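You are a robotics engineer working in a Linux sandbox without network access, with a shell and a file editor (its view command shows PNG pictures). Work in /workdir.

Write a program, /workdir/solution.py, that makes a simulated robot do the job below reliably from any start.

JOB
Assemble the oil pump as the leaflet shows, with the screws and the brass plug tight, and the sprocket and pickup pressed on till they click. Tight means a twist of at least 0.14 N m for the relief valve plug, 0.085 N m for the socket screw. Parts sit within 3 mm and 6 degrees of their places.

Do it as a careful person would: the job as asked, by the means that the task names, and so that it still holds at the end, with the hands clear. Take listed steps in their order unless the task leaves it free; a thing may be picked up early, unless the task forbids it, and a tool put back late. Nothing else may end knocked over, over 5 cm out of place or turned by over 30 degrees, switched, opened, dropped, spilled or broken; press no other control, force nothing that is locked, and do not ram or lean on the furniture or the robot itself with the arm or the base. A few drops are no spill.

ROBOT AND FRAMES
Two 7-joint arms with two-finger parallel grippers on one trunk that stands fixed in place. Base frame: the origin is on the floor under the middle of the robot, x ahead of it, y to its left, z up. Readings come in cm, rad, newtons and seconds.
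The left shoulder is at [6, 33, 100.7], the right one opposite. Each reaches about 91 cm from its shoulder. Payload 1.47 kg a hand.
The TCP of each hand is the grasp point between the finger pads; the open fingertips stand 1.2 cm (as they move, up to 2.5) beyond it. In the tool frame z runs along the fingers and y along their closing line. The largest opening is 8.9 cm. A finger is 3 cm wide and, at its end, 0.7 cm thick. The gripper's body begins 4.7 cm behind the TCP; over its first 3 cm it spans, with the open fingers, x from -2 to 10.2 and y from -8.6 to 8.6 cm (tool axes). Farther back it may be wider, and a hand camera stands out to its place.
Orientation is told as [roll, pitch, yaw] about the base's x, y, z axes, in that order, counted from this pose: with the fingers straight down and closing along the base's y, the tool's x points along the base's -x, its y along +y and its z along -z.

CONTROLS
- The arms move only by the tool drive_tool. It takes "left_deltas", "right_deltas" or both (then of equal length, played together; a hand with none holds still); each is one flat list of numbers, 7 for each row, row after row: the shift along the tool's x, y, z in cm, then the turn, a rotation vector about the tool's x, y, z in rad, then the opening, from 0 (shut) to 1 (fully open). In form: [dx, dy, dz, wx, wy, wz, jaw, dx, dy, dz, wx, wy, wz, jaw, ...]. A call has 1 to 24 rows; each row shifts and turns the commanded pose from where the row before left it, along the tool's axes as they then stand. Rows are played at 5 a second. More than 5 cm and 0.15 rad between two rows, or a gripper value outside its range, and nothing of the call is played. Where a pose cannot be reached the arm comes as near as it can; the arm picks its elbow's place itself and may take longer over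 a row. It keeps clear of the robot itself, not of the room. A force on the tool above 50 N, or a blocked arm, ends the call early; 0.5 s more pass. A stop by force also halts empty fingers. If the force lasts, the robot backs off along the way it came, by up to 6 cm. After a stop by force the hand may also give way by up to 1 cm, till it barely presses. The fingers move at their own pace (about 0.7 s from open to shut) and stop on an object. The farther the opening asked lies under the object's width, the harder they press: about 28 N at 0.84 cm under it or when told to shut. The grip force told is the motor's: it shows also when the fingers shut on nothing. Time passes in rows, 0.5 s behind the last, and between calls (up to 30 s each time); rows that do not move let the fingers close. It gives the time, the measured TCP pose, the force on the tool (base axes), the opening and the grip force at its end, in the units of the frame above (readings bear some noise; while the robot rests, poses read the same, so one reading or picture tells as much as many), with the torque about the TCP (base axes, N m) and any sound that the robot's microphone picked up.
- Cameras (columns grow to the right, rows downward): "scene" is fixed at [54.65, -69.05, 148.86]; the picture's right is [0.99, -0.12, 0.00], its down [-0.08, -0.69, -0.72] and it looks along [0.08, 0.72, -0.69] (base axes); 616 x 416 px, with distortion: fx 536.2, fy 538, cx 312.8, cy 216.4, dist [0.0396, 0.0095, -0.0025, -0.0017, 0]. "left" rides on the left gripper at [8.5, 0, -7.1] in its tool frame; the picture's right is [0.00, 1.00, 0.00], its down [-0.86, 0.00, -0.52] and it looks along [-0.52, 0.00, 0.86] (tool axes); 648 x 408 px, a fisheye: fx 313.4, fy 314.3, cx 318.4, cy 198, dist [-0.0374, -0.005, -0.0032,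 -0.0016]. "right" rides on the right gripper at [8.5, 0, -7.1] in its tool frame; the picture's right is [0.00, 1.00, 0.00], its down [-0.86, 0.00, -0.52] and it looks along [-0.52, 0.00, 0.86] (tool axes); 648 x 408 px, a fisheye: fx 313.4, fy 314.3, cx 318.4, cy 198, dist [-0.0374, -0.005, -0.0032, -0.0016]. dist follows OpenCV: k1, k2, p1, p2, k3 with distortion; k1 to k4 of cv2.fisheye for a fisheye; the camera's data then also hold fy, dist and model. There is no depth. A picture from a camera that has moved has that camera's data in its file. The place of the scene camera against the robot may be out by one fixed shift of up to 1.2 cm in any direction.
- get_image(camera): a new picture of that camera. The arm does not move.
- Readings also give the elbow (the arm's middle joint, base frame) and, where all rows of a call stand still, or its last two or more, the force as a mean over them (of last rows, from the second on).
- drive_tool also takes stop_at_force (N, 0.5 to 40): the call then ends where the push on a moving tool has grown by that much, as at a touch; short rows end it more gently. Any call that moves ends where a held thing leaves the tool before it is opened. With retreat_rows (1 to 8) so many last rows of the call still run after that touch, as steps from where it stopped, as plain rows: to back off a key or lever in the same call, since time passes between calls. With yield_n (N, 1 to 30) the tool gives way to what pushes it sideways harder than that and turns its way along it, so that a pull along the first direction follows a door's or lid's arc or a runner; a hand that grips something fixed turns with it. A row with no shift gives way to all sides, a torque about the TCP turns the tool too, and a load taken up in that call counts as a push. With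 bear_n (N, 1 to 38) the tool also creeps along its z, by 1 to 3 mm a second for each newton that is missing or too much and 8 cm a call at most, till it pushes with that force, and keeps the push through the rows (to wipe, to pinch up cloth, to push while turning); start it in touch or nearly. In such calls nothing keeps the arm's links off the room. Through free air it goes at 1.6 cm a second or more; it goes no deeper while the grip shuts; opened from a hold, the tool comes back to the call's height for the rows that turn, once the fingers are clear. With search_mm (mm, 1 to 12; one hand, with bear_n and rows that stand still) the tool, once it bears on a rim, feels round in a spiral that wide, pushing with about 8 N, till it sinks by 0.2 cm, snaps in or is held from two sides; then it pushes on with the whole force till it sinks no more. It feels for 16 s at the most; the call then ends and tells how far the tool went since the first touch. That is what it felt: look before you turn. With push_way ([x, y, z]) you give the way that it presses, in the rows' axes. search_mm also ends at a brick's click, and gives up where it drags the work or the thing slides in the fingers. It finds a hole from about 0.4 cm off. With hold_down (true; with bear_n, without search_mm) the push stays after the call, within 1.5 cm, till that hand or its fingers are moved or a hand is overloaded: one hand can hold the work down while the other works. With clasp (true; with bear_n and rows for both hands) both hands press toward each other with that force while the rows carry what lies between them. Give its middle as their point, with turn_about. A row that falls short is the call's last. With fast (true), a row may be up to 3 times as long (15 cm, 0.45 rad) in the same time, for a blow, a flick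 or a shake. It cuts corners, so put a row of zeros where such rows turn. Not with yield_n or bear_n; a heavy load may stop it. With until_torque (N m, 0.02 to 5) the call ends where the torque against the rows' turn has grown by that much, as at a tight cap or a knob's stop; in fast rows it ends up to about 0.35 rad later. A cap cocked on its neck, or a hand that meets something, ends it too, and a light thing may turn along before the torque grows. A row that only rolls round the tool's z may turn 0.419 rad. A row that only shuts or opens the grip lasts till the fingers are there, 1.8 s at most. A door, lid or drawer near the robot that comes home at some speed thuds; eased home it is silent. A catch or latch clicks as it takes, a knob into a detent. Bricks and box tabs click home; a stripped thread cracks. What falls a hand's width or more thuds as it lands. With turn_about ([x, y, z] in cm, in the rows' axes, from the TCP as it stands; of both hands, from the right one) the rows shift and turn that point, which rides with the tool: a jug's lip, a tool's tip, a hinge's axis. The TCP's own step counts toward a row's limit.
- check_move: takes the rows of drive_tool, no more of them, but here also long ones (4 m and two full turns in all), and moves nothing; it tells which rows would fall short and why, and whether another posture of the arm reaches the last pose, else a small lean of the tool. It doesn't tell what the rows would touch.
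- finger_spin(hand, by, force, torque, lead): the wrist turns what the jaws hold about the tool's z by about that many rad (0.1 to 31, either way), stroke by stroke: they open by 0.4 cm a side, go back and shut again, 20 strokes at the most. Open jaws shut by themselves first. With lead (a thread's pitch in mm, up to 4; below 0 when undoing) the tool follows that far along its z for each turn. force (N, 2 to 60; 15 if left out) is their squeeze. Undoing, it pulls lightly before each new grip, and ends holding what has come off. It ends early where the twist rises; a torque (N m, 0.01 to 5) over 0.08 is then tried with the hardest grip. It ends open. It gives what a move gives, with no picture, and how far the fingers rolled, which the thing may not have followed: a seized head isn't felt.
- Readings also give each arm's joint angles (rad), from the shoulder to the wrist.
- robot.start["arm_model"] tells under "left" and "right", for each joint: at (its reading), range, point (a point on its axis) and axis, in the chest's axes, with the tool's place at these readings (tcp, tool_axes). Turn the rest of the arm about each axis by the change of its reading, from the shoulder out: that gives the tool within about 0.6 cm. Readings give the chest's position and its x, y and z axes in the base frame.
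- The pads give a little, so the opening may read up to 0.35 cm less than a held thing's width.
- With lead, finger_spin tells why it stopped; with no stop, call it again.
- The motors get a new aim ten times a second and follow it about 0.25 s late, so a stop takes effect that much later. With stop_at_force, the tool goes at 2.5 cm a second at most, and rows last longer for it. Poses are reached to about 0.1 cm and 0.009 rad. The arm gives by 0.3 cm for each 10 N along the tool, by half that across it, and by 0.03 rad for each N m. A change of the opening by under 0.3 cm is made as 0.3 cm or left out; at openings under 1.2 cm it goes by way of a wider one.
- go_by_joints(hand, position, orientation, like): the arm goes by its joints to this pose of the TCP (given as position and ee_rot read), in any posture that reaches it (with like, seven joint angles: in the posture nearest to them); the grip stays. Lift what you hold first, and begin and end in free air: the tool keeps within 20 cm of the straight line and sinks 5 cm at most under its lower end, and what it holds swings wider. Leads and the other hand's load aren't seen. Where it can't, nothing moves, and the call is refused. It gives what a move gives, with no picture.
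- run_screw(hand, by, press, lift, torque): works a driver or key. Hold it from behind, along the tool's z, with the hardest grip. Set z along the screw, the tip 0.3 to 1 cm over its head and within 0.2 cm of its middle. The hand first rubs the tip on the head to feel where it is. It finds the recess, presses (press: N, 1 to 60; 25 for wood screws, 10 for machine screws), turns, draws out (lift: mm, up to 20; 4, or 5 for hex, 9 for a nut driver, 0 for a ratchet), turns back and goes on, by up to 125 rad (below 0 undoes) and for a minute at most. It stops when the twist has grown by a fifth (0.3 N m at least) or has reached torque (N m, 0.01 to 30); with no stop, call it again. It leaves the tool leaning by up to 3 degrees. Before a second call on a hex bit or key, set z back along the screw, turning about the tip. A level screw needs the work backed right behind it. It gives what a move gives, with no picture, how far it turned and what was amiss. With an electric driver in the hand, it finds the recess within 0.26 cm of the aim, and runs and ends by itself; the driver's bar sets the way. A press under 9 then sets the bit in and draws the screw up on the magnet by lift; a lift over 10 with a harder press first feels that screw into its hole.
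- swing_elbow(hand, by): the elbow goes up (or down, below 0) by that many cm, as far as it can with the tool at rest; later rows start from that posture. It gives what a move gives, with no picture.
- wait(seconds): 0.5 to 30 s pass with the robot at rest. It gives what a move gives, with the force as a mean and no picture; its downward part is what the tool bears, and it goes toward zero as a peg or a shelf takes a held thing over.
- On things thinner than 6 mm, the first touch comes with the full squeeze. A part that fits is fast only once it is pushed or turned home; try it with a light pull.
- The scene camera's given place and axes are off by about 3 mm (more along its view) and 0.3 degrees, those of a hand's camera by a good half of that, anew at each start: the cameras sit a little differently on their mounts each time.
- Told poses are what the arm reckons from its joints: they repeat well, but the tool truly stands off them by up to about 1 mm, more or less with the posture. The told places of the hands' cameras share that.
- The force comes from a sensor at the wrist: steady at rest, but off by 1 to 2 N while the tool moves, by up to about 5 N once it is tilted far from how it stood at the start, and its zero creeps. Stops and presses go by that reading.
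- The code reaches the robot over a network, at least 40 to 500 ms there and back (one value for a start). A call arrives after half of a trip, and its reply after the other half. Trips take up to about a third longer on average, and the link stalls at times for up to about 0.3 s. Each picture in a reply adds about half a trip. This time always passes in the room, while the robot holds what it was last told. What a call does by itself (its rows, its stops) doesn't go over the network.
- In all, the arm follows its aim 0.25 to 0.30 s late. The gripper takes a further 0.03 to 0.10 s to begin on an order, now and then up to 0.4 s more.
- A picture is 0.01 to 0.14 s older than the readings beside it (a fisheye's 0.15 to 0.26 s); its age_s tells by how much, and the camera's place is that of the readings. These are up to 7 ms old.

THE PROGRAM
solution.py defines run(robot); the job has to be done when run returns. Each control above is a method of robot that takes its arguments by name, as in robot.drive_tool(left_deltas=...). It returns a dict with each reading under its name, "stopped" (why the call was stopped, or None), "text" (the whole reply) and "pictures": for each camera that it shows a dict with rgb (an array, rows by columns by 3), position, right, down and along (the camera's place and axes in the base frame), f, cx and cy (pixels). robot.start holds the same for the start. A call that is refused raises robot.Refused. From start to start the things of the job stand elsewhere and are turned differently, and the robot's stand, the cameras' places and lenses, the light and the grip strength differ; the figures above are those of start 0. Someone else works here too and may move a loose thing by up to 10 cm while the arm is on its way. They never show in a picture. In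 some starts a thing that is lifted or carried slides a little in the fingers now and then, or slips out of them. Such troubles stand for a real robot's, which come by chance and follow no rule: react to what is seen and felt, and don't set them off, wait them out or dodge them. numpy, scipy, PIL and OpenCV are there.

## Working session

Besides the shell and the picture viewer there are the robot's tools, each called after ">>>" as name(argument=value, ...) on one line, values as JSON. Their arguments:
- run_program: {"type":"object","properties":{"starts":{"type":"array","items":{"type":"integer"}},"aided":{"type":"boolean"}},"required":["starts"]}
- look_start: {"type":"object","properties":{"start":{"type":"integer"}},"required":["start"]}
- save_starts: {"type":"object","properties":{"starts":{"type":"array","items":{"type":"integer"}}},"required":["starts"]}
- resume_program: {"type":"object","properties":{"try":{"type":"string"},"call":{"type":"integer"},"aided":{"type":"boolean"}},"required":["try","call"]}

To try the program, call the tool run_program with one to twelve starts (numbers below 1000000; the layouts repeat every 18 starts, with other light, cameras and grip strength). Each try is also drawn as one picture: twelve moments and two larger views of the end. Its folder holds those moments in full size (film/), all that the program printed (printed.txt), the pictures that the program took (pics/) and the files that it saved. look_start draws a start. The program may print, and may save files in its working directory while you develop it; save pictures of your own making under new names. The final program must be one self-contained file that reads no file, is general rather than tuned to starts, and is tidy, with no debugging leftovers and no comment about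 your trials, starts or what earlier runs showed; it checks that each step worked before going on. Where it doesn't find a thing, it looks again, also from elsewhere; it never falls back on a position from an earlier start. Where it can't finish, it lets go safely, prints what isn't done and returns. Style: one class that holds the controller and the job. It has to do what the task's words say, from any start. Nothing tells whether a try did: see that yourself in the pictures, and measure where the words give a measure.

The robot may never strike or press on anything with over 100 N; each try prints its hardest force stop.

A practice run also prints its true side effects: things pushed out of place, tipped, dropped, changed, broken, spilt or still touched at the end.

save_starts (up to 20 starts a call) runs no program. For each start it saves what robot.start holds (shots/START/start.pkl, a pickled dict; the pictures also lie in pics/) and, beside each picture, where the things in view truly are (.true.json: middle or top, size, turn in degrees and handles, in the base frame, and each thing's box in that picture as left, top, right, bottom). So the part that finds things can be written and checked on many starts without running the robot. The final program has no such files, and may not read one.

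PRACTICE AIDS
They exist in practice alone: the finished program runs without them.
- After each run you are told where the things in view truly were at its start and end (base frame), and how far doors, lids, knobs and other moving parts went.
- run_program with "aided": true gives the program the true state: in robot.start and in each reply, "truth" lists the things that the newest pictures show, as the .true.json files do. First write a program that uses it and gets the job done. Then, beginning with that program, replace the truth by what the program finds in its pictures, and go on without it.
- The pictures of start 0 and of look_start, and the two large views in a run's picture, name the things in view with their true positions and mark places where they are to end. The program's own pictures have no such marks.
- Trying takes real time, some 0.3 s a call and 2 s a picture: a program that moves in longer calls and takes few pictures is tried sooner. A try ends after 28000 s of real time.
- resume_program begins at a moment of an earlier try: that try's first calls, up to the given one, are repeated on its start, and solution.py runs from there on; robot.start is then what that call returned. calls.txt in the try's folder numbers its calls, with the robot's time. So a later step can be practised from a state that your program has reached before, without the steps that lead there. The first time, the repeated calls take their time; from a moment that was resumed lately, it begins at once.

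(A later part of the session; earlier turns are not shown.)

```bash
cd /workdir/dev; sed -n 520,960p p3_job.py
```

```text
        self.stock[name].pop(0)
        self.last_place = target(0).goal
        self.descend(hand, target(height))
        self.settle(hand, target(height).goal, local, 0.08)
        self.grip(hand, name, target(0).goal, spin(self.where[rack][3] if name == "key" else target(0).yaw), target(height).goal, width)
        self.shift(hand, 0.5 * UP, 0.25)
        self.shift(hand, (tallness(rack) + 0.5) * UP, 0.6)

    def plan_grip(self, hand, name):
        """The aim for gripping a loose part: in reach, upright if it can be, and with most room, also for the look
        at it from above."""
        (axis, height, width), pose = GRIPS[name], self.where[name]
        goal, others, plans = at(pose, axis, height), self.blocks([name]), []
        narrow, wide = hand_points(width + 1.2), hand_points(6.5)
        if name == "cover":
            others.append(solid(name, pose)[2])
        for turn in np.arange(10) * TOOTH_PITCH if name == "idler gear" else np.arange(24) * PI / 12:
            yaw = in_range(hand, goal, pose[3] + turn)
            aside = abs(yaw - outward(hand, goal))
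            for tilt in np.radians([0, 15, 25, 32, 38]):
                plan = aim(goal + UP * 0.7 * np.sin(tilt), yaw, -tilt * heading(yaw), [-0.8 * (tilt > 0), 0, fingertip(width)])
                if aside < (1.1 if tilt else 2.6) and max(stretch(hand, plan.tcp + [[0, 0, 0], [0, 0, 7]], plan.tool)) < MAX_STRETCH:
                    plan.ready = tilt == 0 and (name != "cover" or abs(turn - PI) < 0.01)
                    plan.room = clearance(plan.tcp + np.vstack([narrow @ plan.tool.T, wide @ plan.tool.T + 3.5 * UP]), others).min()
                    plans.append((min(plan.room, 0.7) + 0.3 * plan.ready - 0.5 * tilt - 0.05 * abs(aside - (0 if tilt else 1.7)), plan))
        if not plans:
            raise RuntimeError(f"the {name} is out of reach")
        return max(plans, key=lambda plan: plan[0])[1]

    def behind_key(self, name):
        """Whether the key in its block leaves no room to grip a loose part."""
        return (self.stock["key"] and np.linalg.norm(self.where[name][:2] - self.where["key block"][:2]) < 11
                and self.plan_grip("right", name).room < 0.15)

    def take_loose(self, name):
        """Grips a part that lies on the bench; gives the hand, and whether the grip will do for fitting it."""
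        def above():
            if self.behind_key(name):
                raise RuntimeError(f"the key is in the way to the {name}")
            return raised(self.plan_grip(hand, name), 3.5)

        hand, width = nearer_hand(self.where[name]), GRIPS[name][2]
        hand = other(hand) if self.held[hand] else hand
        self.opening[hand] = 6.5
        self.approach(hand, name, above)
        plan = self.plan_grip(hand, name)
        self.opening[hand] = width + 1.2
        self.travel(hand, raised(plan, 2.5), [name])
        self.settle(hand, plan.goal + 2.5 * UP, plan.local)
        pose = self.where.pop(name)
        self.last_place = pose[:3]
        self.descend(hand, plan)
        self.grip(hand, name, pose[:3], spin(plan.yaw + wrap(pose[3] - plan.yaw, SYMMETRY.get(name, 2 * PI))), plan.goal, width)
        return hand, plan.ready

    def free_spot(self, hand):
        """The nearest free pose for the held part at which the hand reaches it upright, with as little turning as may be."""
        held, others, (origin, axes) = self.held[hand], self.blocks(), self.held_frame(hand)
        (axis, _, width), now = GRIPS[held.name], np.arctan2(axes[1, 0], axes[0, 0])
        spots = np.stack(np.meshgrid(np.arange(self.work_place[0] - 2.5, 80, 0.5), np.arange(-22, 30, 0.5), [self.bench[hand]]), -1)
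        body = hand_points(width + 1.2)
        for yaw in sorted(now + np.arange(-6, 6) * PI / 6,
                          key=lambda yaw: abs(yaw - now) + 9 * (held.name == "cover" and abs(wrap(yaw + PI / 2)) > 0.8)):
            pose = np.array([0, 0, 0, yaw])
            near = spots[stretch(hand, spots + at(pose, axis, 10.0), attitude(0)) < MAX_STRETCH - 1.0]
            room = gaps(near[:, None] + footprint(held.name, pose), others + self.work_room(held.name)).min(1)
            elbow_room = clearance(near + at(pose, axis, 7.5), others)
            cost = np.linalg.norm(near - origin, axis=1) - 10 * np.minimum(room, 2.2) - 3 * np.minimum(elbow_room, 6.0)
            for spot in near[np.argsort(cost)[:600]]:
                target = poise(hand, held, spot, yaw)
                if reaches(hand, target) and self.room(target, body, others) > 0.1 and self.room(raised(target, 0.6), body, others) > 0.6:
                    return np.append(spot, yaw)
        raise RuntimeError(f"there is no room to put the {held.name} down")

    def set_aside(self, hand):
        """Puts the held loose part down flat, out of the way and in easy reach."""
        name, pose = self.held[hand].name, self.free_spot(hand)
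        self.travel(hand, poise(hand, self.held[hand], pose[:3] + 0.7 * UP, pose[3]))
        self.shift(hand, -1.0 * UP, 0.1, stop_at_force=4)
        self.where[name] = pose
        self.let_go(hand, self.width(hand) + 1.2)
        self.spot(hand, name)

    def fetch(self, name):
        """Lifts a loose part, after setting it down nearer if it is out of easy reach; gives the hand."""
        for _ in range(3):
            hand, ready = self.take_loose(name)
            if ready:
                self.shift(hand, 3.0 * UP, 0.6)
                self.inspect(hand, OUTLINES[name], [0.3, 0.2, 0.2, 0.1, 0.02, 0.05] if name == "cover" else [0.2, 0.03, 0.03, 0.1, 0, 0])
                return hand
            self.set_aside(hand)
        raise RuntimeError(f"there is no room to grip the {name}")

    # ---------------------------------------------------------------- the housing

    def strayed(self, distance, angle):
        off = self.where["housing"] - self.work_place
        return np.hypot(*off[:2]) > distance or abs(wrap(off[3])) > angle

    def work_room(self, name):
        """The room that a loose part has to leave to the housing and to the hands that move or steady it."""
        start, goal = self.where["housing"], self.work_place
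        lane = [np.r_[start[:3] + s * (goal - start)[:3], start[3]] for s in np.linspace(0, 1, 12)] + [goal]
        room = [block for pose in lane for block in solid("housing", pose)]
        room += [(pose, (1.6, 5.3), 0, 0, DECK) for pose in (lane[0], lane[-2], goal)]
        if name != "idler gear" and not self.has("plug"):
            room.append((np.append(at(goal, (-5.0, 0)), goal[3]), (3.0, 7.0), 0.5, 0, DECK))
        return room

    def clear_lane(self):
        """Takes the loose parts out of the housing's way to the work place."""
        for _ in range(5):
            blocking = [name for name in LOOSE if name in self.where
                        and gaps(footprint(name, self.where[name]), self.work_room(name)).min() < 0.5]
            if not blocking:
                return
            self.set_aside(self.take_loose(blocking[0])[0])

    def body_grip(self, hand):
        pose = self.where["housing"]
        return aim(at(pose, (0, 0), 1.7), in_range(hand, pose, pose[3], PI), local=[0, 0, fingertip(6.8)])

    def drag_housing(self, hand):
        """Slides the housing nearer by its tower, with the hand leant outwards."""
        def target(z):
            pose = self.where["housing"]
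            yaw = outward(hand, at(pose, TOWER_AXIS))
            yaw += 0.6 * wrap(pose[3] - PI / 2 - yaw, PI)
            return aim(at(pose, TOWER_AXIS, z), yaw, -0.35 * heading(yaw), [-0.6, 0, fingertip(2.6)])

        self.opening[hand] = 6.5
        self.approach(hand, "housing", lambda: target(TOWER_TOP + 2.5))
        self.set_opening(hand, 3.8)
        grip = target(DECK + 0.65)
        self.descend(hand, grip)
        self.set_opening(hand, 0)
        way = (at(self.work_place, TOWER_AXIS) - grip.goal) * [1, 1, 0]
        self.shift(hand, way, 0.7, stop_at_force=30)
        self.where["housing"] = self.where["housing"] + np.append((self.point(hand, grip.local) - grip.goal)[:2], [0, 0])
        self.let_go(hand, 4.5, 4.0)

    def bring_housing(self, hand):
        """Sets the housing between the racks, where both hands reach it upright."""
        for _ in range(4):
            self.clear_lane()
            if stretch(hand, self.body_grip(hand).tcp + 6 * UP, attitude(0)) > MAX_STRETCH:
                self.drag_housing(hand)
            self.opening[hand] = FULL_OPEN
            self.approach(hand, "housing", lambda: raised(self.body_grip(hand), 5.3))
            if not self.strayed(1.0, 0.1):
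                return
            grip, pose = self.body_grip(hand), self.where["housing"]
            if stretch(hand, grip.tcp, grip.tool) > MAX_STRETCH:
                continue
            self.descend(hand, grip)
            self.set_opening(hand, 0)
            self.shift(hand, 0.4 * UP)
            self.follow(hand, [aim(at(self.work_place, (0, 0), 2.1), grip.yaw + wrap(self.work_place[3] - pose[3]), local=grip.local)], 1.0)
            self.shift(hand, -0.6 * UP, 0.1, stop_at_force=6)
            self.where["housing"] = self.work_place
            self.let_go(hand, FULL_OPEN, 5.3)
        raise RuntimeError("the housing does not get to the work place")

    def hold_housing(self):
        """Grips the housing's end from the side with the left hand, low enough for the right to work above."""
        def target(back=0.0, z=1.9):
            pose = self.where["housing"]
            return aim(at(pose, (-3.3 - back, 0), z), in_range("left", pose, pose[3] + PI), 0.96 * heading(pose[3]), [0, 0, fingertip(6.8)])

        self.opening["left"] = FULL_OPEN
        self.approach("left", "housing", lambda: target(1.5, 6.4), fitting=True)
        if not self.follow("left", [target()], 0.5, stop_at_force=10):
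            raise RuntimeError("the left hand met something on its way to the housing")
        self.set_opening("left", 0)
        self.busy = None

    def tip_housing(self):
        """Sheds whatever has fallen onto the housing, by tipping its plain end down; an empty pocket is poured out.
        The housing is then set down clear of the place where that fell."""
        def grip(z):
            pose = self.where["housing"]
            return aim(at(pose, (-1.0, 0), z), in_range(hand, pose, pose[3] + PI), -0.4 * heading(pose[3]), [0, 0, fingertip(6.8)])

        def lowest(tilt):
            turn = min(tilt, 0.45)
            target = aim(low.goal + [8 * turn, 0, 0], low.yaw + turn, (tilt - 0.4) * heading(pose[3] + turn), low.local)
            return raised(target, next((rise for rise in np.arange(0.8, 25, 0.4) if self.room(raised(target, rise), load, blocks) > 0.7), 25))

        hand, self.opening["left"] = "left", FULL_OPEN
        self.approach(hand, "housing", lambda: grip(8.5), fitting=True)
        low, pose, blocks = grip(1.7), self.where["housing"], self.blocks(["housing"])
        load = np.vstack([hand_points(6.8), ring((0, 0), 5.5, -30, 12)[:, :3], (footprint("housing", pose) - low.tcp) @ low.tool])
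        tipping = [lowest(tilt) for tilt in np.linspace(0, 1.2 if self.has("idler gear") else 1.8, 12)]
        aside = np.array([self.work_place[0] - 5.5 - pose[0], 0, 0])
        self.descend(hand, low)
        self.set_opening(hand, 0)
        self.follow(hand, tipping, 1.0, stop_at_force=25)
        self.roll(hand, np.tile(np.repeat([0.12, -0.12, -0.12, 0.12], 2), 6), low.local)
        self.follow(hand, [raised(target, 1.5) for target in tipping[-3::-1]], 1.0)
        self.shift(hand, aside, 1.0)
        self.shift(hand, -3.0 * UP, 0.15, stop_at_force=8)
        self.where["housing"], self.last_place = pose + np.append(aside, 0), tipping[-1].goal
        self.let_go(hand, FULL_OPEN, 7.0)
        self.spot(hand, "housing", anew=True)

    # ---------------------------------------------------------------- parts that got away

    def strays(self):
        """The parts that are not in a rack, at a known place on the bench, in a hand or in the pump."""
        return [name for name in GRIPS if (len(RACKS[RACK_OF[name]][name]) - len(self.stock[name]) if name in RACK_OF
                                           else name not in self.where) > self.has(name)]

    def hole_blocks(self):
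        return [(np.append(at(self.where[rack], spot), 0), (0, 0), radius, HOLE_FLOOR[rack], tallness(rack))
                for rack in RACKS for spot, radius in self.vacant(rack)]

    def relief(self, centre):
        """A function that gives the height of whatever is known to lie below points near centre."""
        grid = level_grid(centre, 15, 0.1, np.mean(list(self.bench.values())))
        heights = grid[..., 2].copy()
        for block in self.blocks():
            heights = np.where(beside(grid, block) < 0.01, np.maximum(heights, block[0][2] + block[4]), heights)
        for block in self.hole_blocks():
            heights[beside(grid, block) < 0.15] = block[0][2] + block[3]

        def ground(points):
            cells = np.clip(np.rint((points - grid[0, 0])[..., :2] / 0.1).astype(int), 0, len(grid) - 1)
            return heights[cells[..., 0], cells[..., 1]]
        return ground

    def look_round(self, name, place, distance, span):
        """Looks at a place from three sides, and gives the best fit of a part within span of it. Fits at places
        that have led to nothing before count for less."""
        def rank(part):
            return part.merit * (0.6 if any(np.linalg.norm(part.middle - doubt) < 1.0 for doubt in self.doubts) else 1.0)

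        hand, masks = nearer_hand(place), []
        known = self.hole_blocks() + [block for thing, pose in self.where.items() for block in self.solids(thing, pose)[thing in RACKS:]]
        self.opening[hand] = FULL_OPEN
        for turn in (-2.0, 0, 2.0):
            yaw = outward(hand, place)
            views = [aim(place, yaw + turn, -lean * heading(yaw), [-3.0, 0, distance]) for lean in (0, 0.2, 0.4, 0.6)]
            self.travel(hand, next((view for view in views if reaches(hand, view)), views[-1]), hover=True)
            masks.append(strangers(self.look(hand), name, known))
        starts = seeds(masks, name, place, span, int(span / 3) + 1)
        if name in RACK_OF and np.linalg.norm((self.home_place(name) - place)[:2]) < span:
            starts.append(self.home_place(name))
        return max((silhouette_fit(masks, name, start, self.relief(start)) for start in starts), key=rank,
                   default=SimpleNamespace(merit=0))

    def find_stray(self, name):
        """Looks for a part round the place where it was last, then over the whole bench, and each time from close by
        at what may be it. Gives None if it is not to be seen."""
        for x, y in [self.last_place[:2]] + sorted(product((57, 71), (-21, 0, 20)), key=lambda xy: np.linalg.norm(xy - self.last_place[:2])):
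            part = self.look_round(name, np.array([x, y, BENCH_GUESS + 1]), 17, 16)
            if part.merit > 0.35:
                place = part.middle
                part = self.look_round(name, place, 9, 3.0)
                self.doubts.append(place)
                if part.merit > (0.35 if self.at_home(part) else 0.48):
                    self.last_place = part.middle
                    return part
        return None

    def room(self, target, points, blocks):
        """How much room these points of the tool have, at an aim, from the blocks and from the bench."""
        points = target.tcp + points @ target.tool.T
        points = points[points[:, 2] < BENCH_GUESS + 12.5]
        return min(clearance(points, blocks).min(initial=9), points[:, 2].min(initial=99) - np.mean(list(self.bench.values())))

    def home(self, name):
        """The hole of its rack that a part goes back to."""
        return RACKS[RACK_OF[name]][name][-len(self.stock[name]) - 1]

    def home_place(self, name):
        rack = RACK_OF[name]
        return at(self.where[rack], self.home(name), HOLE_FLOOR[rack] + tallness(name) / 2)

    def at_home(self, part):
        """Whether a part that got away stands in its hole of the rack."""
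        return (part.merit > 0 and part.name in RACK_OF and abs(part.axes[2, 2]) > 0.94
                and np.linalg.norm((part.middle - self.home_place(part.name))[:2]) < 0.3 + 0.05 * tallness(part.name))

    def restock(self, name):
        self.stock[name].insert(0, self.home(name))

    def way_home(self, hand, held, opening):
        """The turn and depth with which a part that is held like this goes best into its rack, if there are any."""
        rack, body, blocks, ways = RACK_OF[held.name], hand_points(opening), self.blocks(), []
        pose, deepest = self.where[rack], tallness(rack) - HOLE_FLOOR[rack] - 0.05
        for turn in np.add.outer([0, PI], [0, 0.2, -0.2, 0.45, -0.45]).ravel() if held.name == "key" else np.arange(24) * PI / 12:
            target = poise(hand, held, at(pose, self.home(held.name), tallness(rack)), pose[3] + turn)
            if reaches(hand, target, 0, FULL_STRETCH):
                depth = min(deepest, max((depth for depth in (0.2, 0.35, 0.55, 0.75, 1.5, 2.5, deepest)
                                          if self.room(raised(target, -depth), body, blocks) > 0.05), default=-9))
                aside = self.room(raised(target, 0.8), body, blocks)
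                if depth > 0:
                    askew = abs(wrap(turn, PI)) + abs(wrap(turn)) / 3 if held.name == "key" else 0
                    ways.append((min(depth, 1.5) + min(aside, 0.7) - 0.1 * askew - 0.02 * abs(target.yaw - outward(hand, pose)),
                                 turn, depth))
        return max(ways)[1:] if ways else None

    def plan_pick(self, hand, part):
        """The best aim for gripping a fallen part. A grip with which it can be stood up comes first; failing that,
        one that gets it out into the open, and turned over if it is upside down."""
        name, blocks, own, plans = part.name, self.blocks(), solid(part.name, np.zeros(4)), []
        axis, height, width = GRIPS[name]
        ends, ups = [(part.origin, part.axes)], np.array([attitude(0, (-pitch, 0))[2] for pitch in PITCHES])
        if name in REVERSIBLE:
            ends.append((part.origin + tallness(name) * part.axes[:, 2], part.axes * [1, -1, -1]))

        def fits(plan, rise):
            return (self.room(raised(plan, rise), plan.body, blocks) > 0.03
                    and gaps((plan.body + rise * plan.tool[2] - plan.held.foot) @ plan.held.axes, own).min() > 0.1)

        def open_from_above(plans):
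            return (plan for plan in plans if all(fits(plan, rise) for rise in np.arange(0.6, 4, 0.6)))

        for (origin, axes), turn in product(ends, np.arange(24) * PI / 12):
            yaw = in_range(hand, origin, np.arctan2(axes[1, 2], axes[0, 2]) + turn)
            closing, goal = attitude(yaw)[:, 1], part.middle
            askew, span = closing @ axes[:, 2], 2 * abs((skin(name) @ axes.T + origin - goal) @ closing).max()
            square = abs(askew) < 0.1 and axes[2, 2] > -0.5
            if name == "key":
                sides = abs(closing @ axes[:, :2])
                square, height, width = square and sides.max() > 0.9, 9.25, (1.6, 7.1)[sides.argmax()]
            if square:
                goal, span = origin + axes @ np.append(axis, height + 0.35), width
                axes = Rotation.from_rotvec(askew * np.cross(closing, axes[:, 2])).as_matrix() @ axes
                origin = goal - axes @ np.append(axis, height + 0.35)
            if span + 0.9 > FULL_OPEN:
                continue
            body = hand_points(span + 0.9)
            for pitch, across, depth in product(PITCHES, (0, 0.7, -0.7, 1.05, -1.05, 1.25, -1.25), (0.3, 0.45, 0.7)):
                plan = aim(goal, yaw, -pitch * heading(yaw), [across, 0, fingertip(span) - depth])
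                plan.held, plan.opening = holding(name, plan.tcp, plan.tool, origin, axes, goal), span + 0.9
                plan.body, plan.frame, plan.proper = body, (origin, axes), square and plan.held.axes[2, 2] < -0.28
                plan.merit = (0.6 * min(1.5 - abs(across), depth, 0.6) - 0.15 * abs(pitch) - 0.6 * abs(askew * (1 - askew ** 2))
                              + min((ups @ plan.held.axes[:, 2]).max(), 0.9 if name in LOOSE else 0.1)
                              - 0.02 * abs(across) - 0.1 * span + self.random.normal(0, 0.01))
                if reaches(hand, plan) and fits(plan, 0):
                    plan.merit += min(self.room(raised(plan, 0.4), body, blocks), 0.4)
                    plans.append(plan)
        proper = sorted((plan for plan in plans if plan.proper), key=lambda plan: 0.3 * plan.held.axes[2, 2] - plan.merit)
        for plan in islice(open_from_above(proper), 40):
            if name not in RACK_OF or self.way_home(hand, plan.held, plan.opening):
                return plan
        for plan in plans:
            plan.proper = False
        return next(open_from_above(sorted(plans, key=lambda plan: -plan.merit)), None)

    def pick(self, hand, part, plan):
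        """Grips a fallen part as planned and lifts it."""
        above = part.middle[2] + np.ptp(skin(part.name) @ part.axes[2]) / 2 + 1.8 - plan.goal[2]
        self.opening[hand] = plan.opening
        self.travel(hand, raised(plan, above))
        self.follow(hand, [raised(plan, 0.6)], 0.4, stop_at_force=8)
        if self.point(hand, plan.local)[2] > plan.goal[2] + 0.9:
            raise RuntimeError(f"the {hand} hand met something on its way to the {part.name}")
        self.settle(hand, plan.goal + 0.6 * UP, plan.local)
        self.shift(hand, (plan.goal - self.point(hand, plan.local)) * UP, 0.12, stop_at_force=4)
        self.grip(hand, part.name, *plan.frame, plan.goal)
        self.shift(hand, unit(UP + plan.frame[1][:, 2] * (plan.frame[1][2, 2] > 0.4)), 0.25)
        self.shift(hand, (3.5 if part.name == "key" else 1.0) * UP, 0.6)

    def lay_down(self, hand, opening):
        """Puts the held part down in the free strip along the bench's front edge: a loose part flat, a racked one
        on its side with its foot pointing away from the robot."""
        held, body, blocks, options = self.held[hand], hand_points(opening), self.blocks(), []
        load, side = held.foot + skin(held.name) @ held.axes.T, 1 if RACK_OF.get(held.name, "pin rack") == "pin rack" else -1
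        middle = (load.min(0) + load.max(0)) / 2
        for y, turn, pitch in product((8, 13, 0), np.arange(-10, 11) * PI / 12, PITCHES):
            place = np.array([BENCH_EDGE + 3.5 + tallness(held.name) / 2, side * y, self.bench[hand]])
            yaw = outward(hand, place) + turn
            target = aim(place, yaw, -pitch * heading(yaw), middle)
            target = raised(target, 0.1 - ((np.vstack([load, body]) - middle) @ target.tool[2]).min())
            axis, points = target.tool @ held.axes[:, 2], target.tcp + load @ target.tool.T
            if reaches(hand, target) and self.room(target, body, blocks) > 0.05:
                upright = abs(axis[2]) if held.name in REVERSIBLE else axis[2]
                wish = 4 * upright if held.name in LOOSE else -2 * abs(upright - 0.1) - 0.5 * axis[0]
                space = min(gaps(points, blocks).min(), points[:, 0].min() - BENCH_EDGE, 2.5)
                options.append((wish + space - 0.3 * abs(pitch) - 0.01 * abs(y - 8) - 0.01 * abs(turn), target))
        if not options:
            raise RuntimeError(f"there is no room to put the {held.name} down")
        target = max(options, key=lambda option: option[0])[1]
        self.travel(hand, raised(target, 1.2))
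        self.shift(hand, -1.3 * UP, 0.12, stop_at_force=3)
        self.last_place = target.goal
        self.let_go(hand, self.width(hand) + 0.9, 5.0)

    def put_back(self, hand):
        """Stands the held part in its rack or flat on the bench, or else lays it down to be gripped in a better way."""
        name, opening = self.held[hand].name, self.width(hand) + 0.8
        if name in LOOSE:
            return self.set_aside(hand)
        rack, way = RACK_OF[name], self.way_home(hand, self.held[hand], opening)
        if not way:
            return self.lay_down(hand, opening)
        if name == "key":
            self.gauge(hand, self.where[rack][3] + way[0])
        self.last_place = self.home_place(name)
        self.insert(hand, self.home(name), tallness(rack), way[1], way[0], min(way[1] - 0.25, 0.6 * way[1], 1.2), rack)
        self.let_go(hand, opening, tallness(name) / 3 + 2.5)
        if way[1] > 0.5:
            self.restock(name)

    def on_housing(self, place, margin):
        return beside(place, solid("housing", self.where["housing"])[0]) < margin

    def recover_unseen(self, name):
        """A part that is not to be seen may have dropped into the hole that it was over, and the step that needs it
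        will feel for it there. Or it is on or behind the housing, or back in its rack."""
        hole, self.last_hole = self.last_hole, None
        if hole and name not in ("idler gear", "key") and np.linalg.norm((self.last_place - at(self.where["housing"], hole))[:2]) < 1.5:
            self.fitted.append((name, hole, TOPS[name] - tallness(name)))
        elif (self.on_housing(self.last_place, 3.0) or self.tippings) and self.tippings < 2:
            self.tippings += 1
            self.tip_housing()
        elif self.strayed(2.5, 0.3):
            self.bring_housing("right")
        elif name in RACK_OF:
            self.restock(name)
        else:
            self.survey([name])

    def recover(self, name):
        """Finds a part that got away, and handles it till it stands in its rack or lies flat on the bench."""
        part = self.find_stray(name)
        if not part:
            return self.recover_unseen(name)
        if self.at_home(part):
            return self.restock(name)
        upright = abs(part.axes[2, 2]) if name in REVERSIBLE else part.axes[2, 2]
        if name in LOOSE and upright > 0.995 and (skin(name) @ part.axes[2]).min() + part.origin[2] < BENCH_GUESS + 0.5:
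            self.where[name] = np.r_[part.origin[:2], BENCH_GUESS, np.arctan2(part.axes[1, 0], part.axes[0, 0])]
            return self.spot(nearer_hand(part.origin), name)
        first = nearer_hand(self.home_place(name) if name in RACK_OF else part.origin)
        for hand in (first, other(first)):
            plan = self.plan_pick(hand, part)
            if plan:
```

```bash
cd /workdir/dev; sed -n 960,1367p p3_job.py
```

```text
            if plan:
                self.pick(hand, part, plan)
                return self.put_back(hand) if plan.proper else self.lay_down(hand, plan.opening)
        if self.on_housing(part.middle, 0.5):
            return self.tip_housing()
        if not self.strayed(1.0, 0.1):
            raise RuntimeError(f"the {name} lies where no hand gets at it")
        self.bring_housing("right")

    def lift_hands(self):
        """Takes both hands up out of the work; a hand that has no part opens first."""
        self.call("wait", seconds=0.5)
        for hand in ("right", "left"):
            if self.held[hand]:
                self.shift(hand, 3.5 * UP, 0.4)
            elif self.pose(hand)[0][2] < BENCH_GUESS + 15:
                self.let_go(hand, self.opening[hand] or min(self.width(hand) + 1.5, FULL_OPEN), 5.0)

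    def empty_hands(self):
        for hand in SIDE:
            if self.held[hand]:
                try:
                    self.put_back(hand)
                except RuntimeError:
                    if self.held[hand]:
                        self.shift(hand, 2.0 * UP, 0.4)
                        self.lay_down(hand, self.width(hand) + 0.8)

    def withdraw(self):
        self.lift_hands()
        self.empty_hands()
        for hand in SIDE:
            self.rest(hand)

    def reach_behind_key(self, name):
        """Lays the key down and moves a loose part away from its block; the key is then a stray."""
        self.take_racked("right", "key", -PI / 2, KEY_SEAT[0])
        self.lay_down("right", 2.4)
        key_place = self.last_place
        self.wake()
        self.set_aside(self.take_loose(name)[0])
        self.last_place = key_place

    def regroup(self):
        """Brings the bench and the arms back into a known state after a step has gone wrong."""
        self.lift_hands()
        self.wake()
        if self.work_place is None:
            return self.where.clear()
        self.survey([name for name in ("housing", *RACKS) if name not in self.where])
        self.spot(nearer_hand(self.where["housing"]), "housing", anew=True)
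        for name in LOOSE:
            if name in self.where:
                self.glance(nearer_hand(self.where[name]), name)
        self.empty_hands()
        self.wake()
        for name in LOOSE:
            if name in self.where and self.behind_key(name):
                self.reach_behind_key(name)
        for _ in range(6):
            for name in self.strays():
                self.recover(name)
                self.wake()
        if self.strays():
            raise RuntimeError(f"the {self.strays()[0]} does not get back to its place")
        self.doubts, self.tippings = [], 0
        self.clear_lane()

    # ---------------------------------------------------------------- fitting

    def height(self, hand, local, thing="housing"):
        return self.point(hand, local)[2] - self.where[thing][2]

    def insert(self, hand, hole, mouth, depth, turn=0.0, lodged=None, thing="housing"):
        """Lowers the held part's foot by depth from the height mouth into a hole of a thing, or onto a shaft.
        Where it does not go in by lodged, it is lifted and tried again a little to the side."""
        held, lodged = self.held[hand], depth / 2 if lodged is None else lodged

        def target(z, tries=0):
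            pose = self.where[thing]
            aside = 0.085 * np.sqrt(tries) * heading(2.4 * tries)
            return poise(hand, held, at(pose, hole + aside, z), pose[3] + turn)

        def entered():
            return mouth - self.height(hand, held.foot, thing)

        self.last_hole = hole if thing == "housing" else None
        for count in (5, 20):
            if thing == "housing":
                self.approach(hand, thing, lambda: target(max(mouth, DECK) + 1.0), fitting=True)
            else:
                self.travel(hand, target(mouth + 1.0))
            floor = self.where[thing][2] + mouth - depth + 0.1
            for tries in range(count):
                self.shift(hand, target(mouth + 0.3, tries).goal - self.point(hand, held.foot), 0.4, stop_at_force=8)
                self.settle(hand, target(mouth + 0.3, tries).goal, held.foot)
                self.shift(hand, (entered() - depth) * UP, 0.15, stop_at_force=4)
                if entered() < lodged:
                    self.press(hand, held.foot, 9 if thing == "housing" else 4, floor, wiggle=0.14)
                if entered() >= lodged:
                    if entered() < depth - 0.2 and thing == "housing":
                        self.press(hand, held.foot, 14, floor)
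                    return
                self.shift(hand, (entered() + 0.3) * UP, 0.3)
            if count < 10 and (held.name == "key" or abs(held.axes[2, 2]) > 0.9):
                self.gauge(hand, self.where[thing][3] + turn)
        raise RuntimeError(f"the {held.name} does not go into its place")

    def leave(self, hand, hole, opening):
        """Lets go of the part that has been fitted."""
        held = self.held[hand]
        dragged = (self.point(hand, held.foot) - at(self.where["housing"], hole))[:2]
        if np.linalg.norm(dragged) > 0.3:
            self.where["housing"] = self.where["housing"] + np.append(dragged, [0, 0])
        self.fitted.append((held.name, hole, TOPS[held.name] - tallness(held.name)))
        self.last_hole = None
        self.shift(hand, 0.1 * UP)
        self.let_go(hand, opening)

    def push_home(self, hand, hole, top, limit, across=0.0, thing="housing"):
        """Pushes on a fitted part with the shut fingertips; gives how far its top stands above the height top."""
        def target():
            pose = self.where[thing]
            return aim(at(pose, hole, top + 1.6), in_range(hand, pose, pose[3]), local=local)

        local = np.array([across, 0, fingertip(0)])
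        if np.linalg.norm(self.point(hand, local) - target().goal) > 9:
            self.opening[hand] = FULL_OPEN
            self.approach(hand, thing, lambda: raised(target(), 4.0 if thing == "housing" else 0))
        self.opening[hand] = 0
        self.travel(hand, target())
        if not self.shift(hand, -2.1 * UP, 0.15, stop_at_force=4) and limit:
            self.press(hand, local, limit, self.where[thing][2] + top - 0.4)
        excess = self.height(hand, local, thing) - top
        self.shift(hand, 2.0 * UP)
        return excess

    def check_seat(self, hand, excess):
        """Takes the part that was fitted last for not fitted if it stands off its seat; one that is stuck too
        high is gripped again."""
        if abs(excess) < 0.3:
            return
        name, hole, z = self.fitted.pop()
        pose, (axis, height, width) = self.where["housing"], GRIPS[name]
        self.last_place = origin = at(pose, hole, z + excess)
        if excess > 0:
            target = aim(at(np.append(origin, pose[3]), axis, height), in_range(hand, pose, pose[3]), local=[0, 0, fingertip(width)])
            self.set_opening(hand, width + 0.9)
            self.descend(hand, target)
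            self.grip(hand, name, origin, spin(pose[3]), target.goal, width)
            self.shift(hand, 1.0 * UP, 0.2)
        raise RuntimeError(f"the {name} stands {excess:+.1f} cm off its seat")

    def set_up(self):
        middle = (self.where["pin rack"] + self.where["screw rack"]) / 2
        self.work_place = np.array([middle[0] - 1.5, middle[1] + 1.35, middle[2], -PI / 2])
        self.bring_housing("right")
        for hand in ("right", "left"):
            self.calibrate(hand)

    def fit_spindle(self):
        if not self.has("spindle"):
            self.take_racked("left", "spindle", -PI / 2, -1.0)
            self.insert("left", IDLER_AXIS, FLOOR, 0.8)
            self.leave("left", IDLER_AXIS, 1.55)
        self.check_seat("left", self.push_home("left", IDLER_AXIS, TOPS["spindle"], 0, -1.0))

    def fit_idler(self):
        hand = "left"
        if not self.has("idler gear"):
            hand = self.fetch("idler gear")
            self.insert(hand, IDLER_AXIS, DECK, 1.1)
            self.leave(hand, IDLER_AXIS, 4.6)
        self.check_seat(hand, self.push_home(hand, IDLER_AXIS, DECK, 6, -1.0))

    def fit_drive_gear(self):
        if not self.has("drive gear"):
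            self.take_racked("left", "drive gear", -PI / 2)
            self.shift("left", 1.0 * UP)
            self.inspect("left", gear_teeth((0, 0), 3.0), [0.15, 0.03, 0.03, 0.2, 0, 0],
                         [[0, 0, 0, turn, 0, 0] for turn in (0, TOOTH_PITCH / 3, -TOOTH_PITCH / 3)])
            self.insert("left", DRIVE_AXIS, DECK - 0.8, 2.1, TOOTH_PITCH / 2, lodged=1.7)
            self.leave("left", DRIVE_AXIS, 2.2)
        self.check_seat("left", self.push_home("left", DRIVE_AXIS, SHAFT_TOP, 12))

    def fit_dowel(self, hole):
        across = -0.85 if hole[0] > 0 else 0.0
        if not self.has("dowel", hole):
            self.take_racked("left", "dowel", -PI / 2, across)
            self.insert("left", hole, DECK, 0.8, lodged=0.22)
            self.leave("left", hole, 1.4)
        self.check_seat("left", self.push_home("left", hole, TOPS["dowel"], 42, 1.3 * across))

    def fit_in_tower(self, name, depth):
        if not self.has(name):
            self.take_racked("left", name, -PI / 2)
            self.insert("left", TOWER_AXIS, TOWER_TOP, depth)
            self.leave("left", TOWER_AXIS, 1.9)
        if self.push_home("left", TOWER_AXIS, TOWER_TOP, 8) > 0.3:
            raise RuntimeError(f"the {name} is stuck in the tower's mouth")

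    def fit_plug(self):
        def over_plug(z):
            pose = self.where["housing"]
            return aim(at(pose, TOWER_AXIS, PLUG_TOP + z), outward("right", pose), local=[0, 0, fingertip(2.4)])

        self.hold_housing()
        if self.has("plug"):
            self.opening["right"] = 4.0
            self.approach("right", "housing", lambda: over_plug(2.5))
            self.descend("right", over_plug(-0.9))
        else:
            self.take_racked("right", "plug", -2 * PI / 3)
            self.insert("right", TOWER_AXIS, TOWER_TOP, 0.1, -PI / 2, lodged=-0.7)
            self.fitted.append(("plug", TOWER_AXIS, PLUG_TOP - 2.1))
            self.held["right"] = None
        for _ in range(3):
            self.call("finger_spin", hand="right", by=22, force=15, torque=0.06, lead=2.0)
            if self.state["stopped"]:
                break
        self.set_opening("right", 0)
        tight = self.width("right") > 2.0 and self.twist("right", np.zeros(3), PLUG_TWIST)
        self.let_go("right", 3.6)
        self.rest("right")
        self.let_go("left", FULL_OPEN, 7.0)
        excess = self.push_home("left", TOWER_AXIS, PLUG_TOP, 0)
        if not tight and abs(excess) > 0.4:
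            self.check_seat("left", excess)
        if not tight or abs(excess) > 0.3:
            raise RuntimeError("the plug is not tight on its seat")

    def lower_cover(self, hand):
        def target(back, z):
            pose = self.where["housing"]
            return poise(hand, held, at(pose, (-back, 0), z), pose[3])

        held, self.last_hole = self.held[hand], (0, 0)
        for _ in range(3):
            self.approach(hand, "housing", lambda: target(9.0, SHAFT_TOP + 0.9), fitting=True)
            self.inspect(hand, OUTLINES["cover"], [0.3, 0.1, 0.2, 0.1, 0.02, 0.05])
            self.follow(hand, [target(0, SHAFT_TOP + 0.9), target(0, SHAFT_TOP + 0.3)], 2.0, stop_at_force=15)
            bore = held.foot + held.axes @ np.append(DRIVE_AXIS, 0)
            self.settle(hand, at(self.where["housing"], DRIVE_AXIS, SHAFT_TOP + 0.3), bore)
            for _ in range(4):
                self.shift(hand, (DECK - self.height(hand, bore)) * UP, 0.15, stop_at_force=4)
                if self.height(hand, bore) > DECK + 0.15:
                    self.press(hand, bore, 10, self.where["housing"][2] + DECK + 0.1)
            if self.height(hand, bore) < DECK + 0.6:
                self.leave(hand, (0, 0), 3.2)
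                return self.shift(hand, 2.0 * UP)
            self.shift(hand, (SHAFT_TOP + 0.9 - self.height(hand, bore)) * UP, 0.3)
        raise RuntimeError("the cover does not go over the shaft and the dowels")

    def fit_cover(self):
        hand = "left"
        if not self.has("cover"):
            hand = self.fetch("cover")
            self.lower_cover(hand)
        if abs(self.push_home(hand, (1.7, 1.0), DECK + LID, 20)) > 0.3:
            raise RuntimeError("the cover does not lie flat on the housing")

    def set_screw(self, hole):
        if not self.has("screw", hole):
            self.take_racked("right", "screw", PI, -0.8 * np.sign(hole[1]))
            self.insert("right", hole, DECK + LID, 0.85, -PI / 2)
            self.leave("right", hole, 1.5)
        self.check_seat("right", self.push_home("right", hole, SCREW_TOP, 0, -0.8 * np.sign(hole[0])))

    def run_down(self, hole):
        """Spins a screw down its thread, with the shut fingertips pressed on its head, for as long as it sinks."""
        hand, local, tops = "right", np.array([0, 0, fingertip(0)]), [SCREW_TOP]

        def target(z):
            place = at(self.where["housing"], hole, z)
            return aim(place, outward(hand, place) + 2.4, local=local)

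        self.opening[hand] = FULL_OPEN
        self.approach(hand, "housing", lambda: target(SCREW_TOP + 4.5), fitting=True)
        self.opening[hand] = 0
        self.travel(hand, target(SCREW_TOP + 1.6))
        while len(tops) < 4 or DECK + LID < tops[-1] < tops[-3] - 0.07:
            self.roll(hand, [(-STROKE / 2 - self.wrist(hand)) / 14] * 14 + [0], local)
            self.settle(hand, target(tops[-1] + 0.3).goal, local)
            self.roll(hand, [0] * 5 + [STROKE / 15] * 15 + [0], local, bear_n=4.5)
            tops.append(self.height(hand, local))
            self.shift(hand, 0.9 * UP, 0.5)
        if abs(tops[-1] - HEAD_TOP) > 0.3:
            raise RuntimeError("the screw does not run down onto the cover")

    def ready_key(self, hand):
        """Has the key in the hand with its tip measured. One that has slid far out of the fingers is taken anew."""
        for _ in range(4):
            if not self.held[hand]:
                self.take_racked(hand, "key", -PI / 2, KEY_SEAT[0])
            self.gauge(hand, self.where["key block"][3])
            if self.held[hand].foot[2] < KEY_SEAT[2] + 0.9:
                return
            self.put_back(hand)
        raise RuntimeError("the key does not stay in the fingers")

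    def tighten_screw(self, hole):
        """Sets the key on a screw, each time a little more aside, and turns till it has dropped in and the twist is there."""
        hand, height = "right", HEAD_TOP

        def target():
            place = at(self.where["housing"], hole + aside, SCREW_TOP + 0.4)
            return aim(place, outward(hand, place) + 1.6, local=tip)

        for tries in range(16):
            if not self.held[hand] or tries % 4 == 3 or abs(height - HEAD_TOP) > 0.3:
                self.ready_key(hand)
            tip, aside = self.held[hand].foot, self.key_aside + 0.11 * np.sqrt(tries % 8) * heading(2.4 * tries)
            self.approach(hand, "housing", target, fitting=True)
            self.settle(hand, target().goal - 0.4 * UP, tip)
            free = self.roll(hand, [0] * 4 + [0.15] * 16 + [0], tip, bear_n=4, until_torque=0.06)
            height = self.height(hand, tip)
            tight = not free and self.twist(hand, tip, SCREW_TWIST)
            self.shift(hand, (1.4 + max(DECK + LID - height, 0)) * UP, 0.4)
            if tight:
                self.key_aside = aside
                return
        raise RuntimeError("the screw does not get tight")

    def return_key(self):
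        if self.held["right"]:
            self.put_back("right")
        if self.stock["key"] and abs(self.push_home("right", (0, 0), HOLE_FLOOR["key block"] + tallness("key"), 0,
                                                    thing="key block")) > 0.4:
            self.stock["key"].pop()
        if not self.stock["key"]:
            raise RuntimeError("the key is not in its block")

    def snap_home(self, hand, name, hole):
        """Presses a part on till it has clicked."""
        for _ in range(2):
            if self.snaps or self.push_home(hand, hole, TOPS[name], 46) > 0.5:
                break
        if not self.snaps:
            self.check_seat(hand, self.push_home(hand, hole, TOPS[name], 0) - 0.2)
            raise RuntimeError(f"the {name} has not clicked home")

    def fit_sprocket(self):
        hand = "right"
        if not self.has("sprocket"):
            hand, self.snaps = self.fetch("sprocket"), 0
            self.insert(hand, DRIVE_AXIS, SHAFT_TOP, 1.05, -PI / 2)
            self.leave(hand, DRIVE_AXIS, 3.2)
        self.snap_home(hand, "sprocket", DRIVE_AXIS)

    def fit_pickup(self):
        if not self.has("pickup"):
            self.take_racked("right", "pickup", PI)
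            self.snaps = 0
            self.insert("right", PICKUP_AXIS, DECK + 1.6, 1.15, -PI / 2)
            self.leave("right", PICKUP_AXIS, 4.3)
        self.snap_home("right", "pickup", PICKUP_AXIS)

    def wake(self):
        """Unwinds each empty arm into the posture from which the whole bench is in easy reach."""
        for hand in ("right", "left"):
            if not self.held[hand]:
                if self.pose(hand)[0][2] < 95:
                    self.rest(hand)
                self.call("go_by_joints", hand=hand, position=[45.0, 28.0 * SIDE[hand], 100.0], orientation=[0.0, 0.0, PI],
                          like=REST_JOINTS)

    def steps(self):
        return [("ready the arms", self.wake), ("find the parts", self.survey), ("set up the housing", self.set_up),
                ("fit the spindle", self.fit_spindle), ("fit the idler gear", self.fit_idler),
                ("fit the drive gear", self.fit_drive_gear),
                *[(f"fit dowel {k + 1}", partial(self.fit_dowel, hole)) for k, hole in enumerate(DOWEL_HOLES)],
                ("fit the plunger", partial(self.fit_in_tower, "plunger", 0.95)),
                ("fit the spring", partial(self.fit_in_tower, "spring", 1.1)),
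                ("screw in the plug", self.fit_plug), ("fit the cover", self.fit_cover),
                *[(f"set screw {k + 1}", partial(self.set_screw, hole)) for k, hole in enumerate(SCREW_HOLES)],
                *[(f"run down screw {k + 1}", partial(self.run_down, hole)) for k, hole in enumerate(SCREW_HOLES)],
                *[(f"tighten screw {k + 1}", partial(self.tighten_screw, hole)) for k, hole in enumerate(SCREW_HOLES)],
                ("put the key back", self.return_key),
                ("press on the sprocket", self.fit_sprocket), ("press in the pickup", self.fit_pickup),
                ("take the hands clear", self.withdraw)]

    def attempt(self, title, step):
        """Does a step, and after a mishap puts things in order and does it again; tells whether it is done."""
        for tries in range(6):
            try:
                if tries:
                    self.regroup()
                step()
                return True
            except self.mishaps as mishap:
                print(f"{title}: {mishap}")
        return False

    def work(self):
        steps = self.steps()
        while steps and self.attempt(*steps[0]):
            steps.pop(0)
        if not steps:
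            return print("The pump is assembled.")
        try:
            self.withdraw()
        except self.mishaps as mishap:
            print(f"letting go: {mishap}")
        print("Not done: " + "; ".join(title for title, _ in steps))


def run(robot):
    PumpAssembly(robot).work()
```

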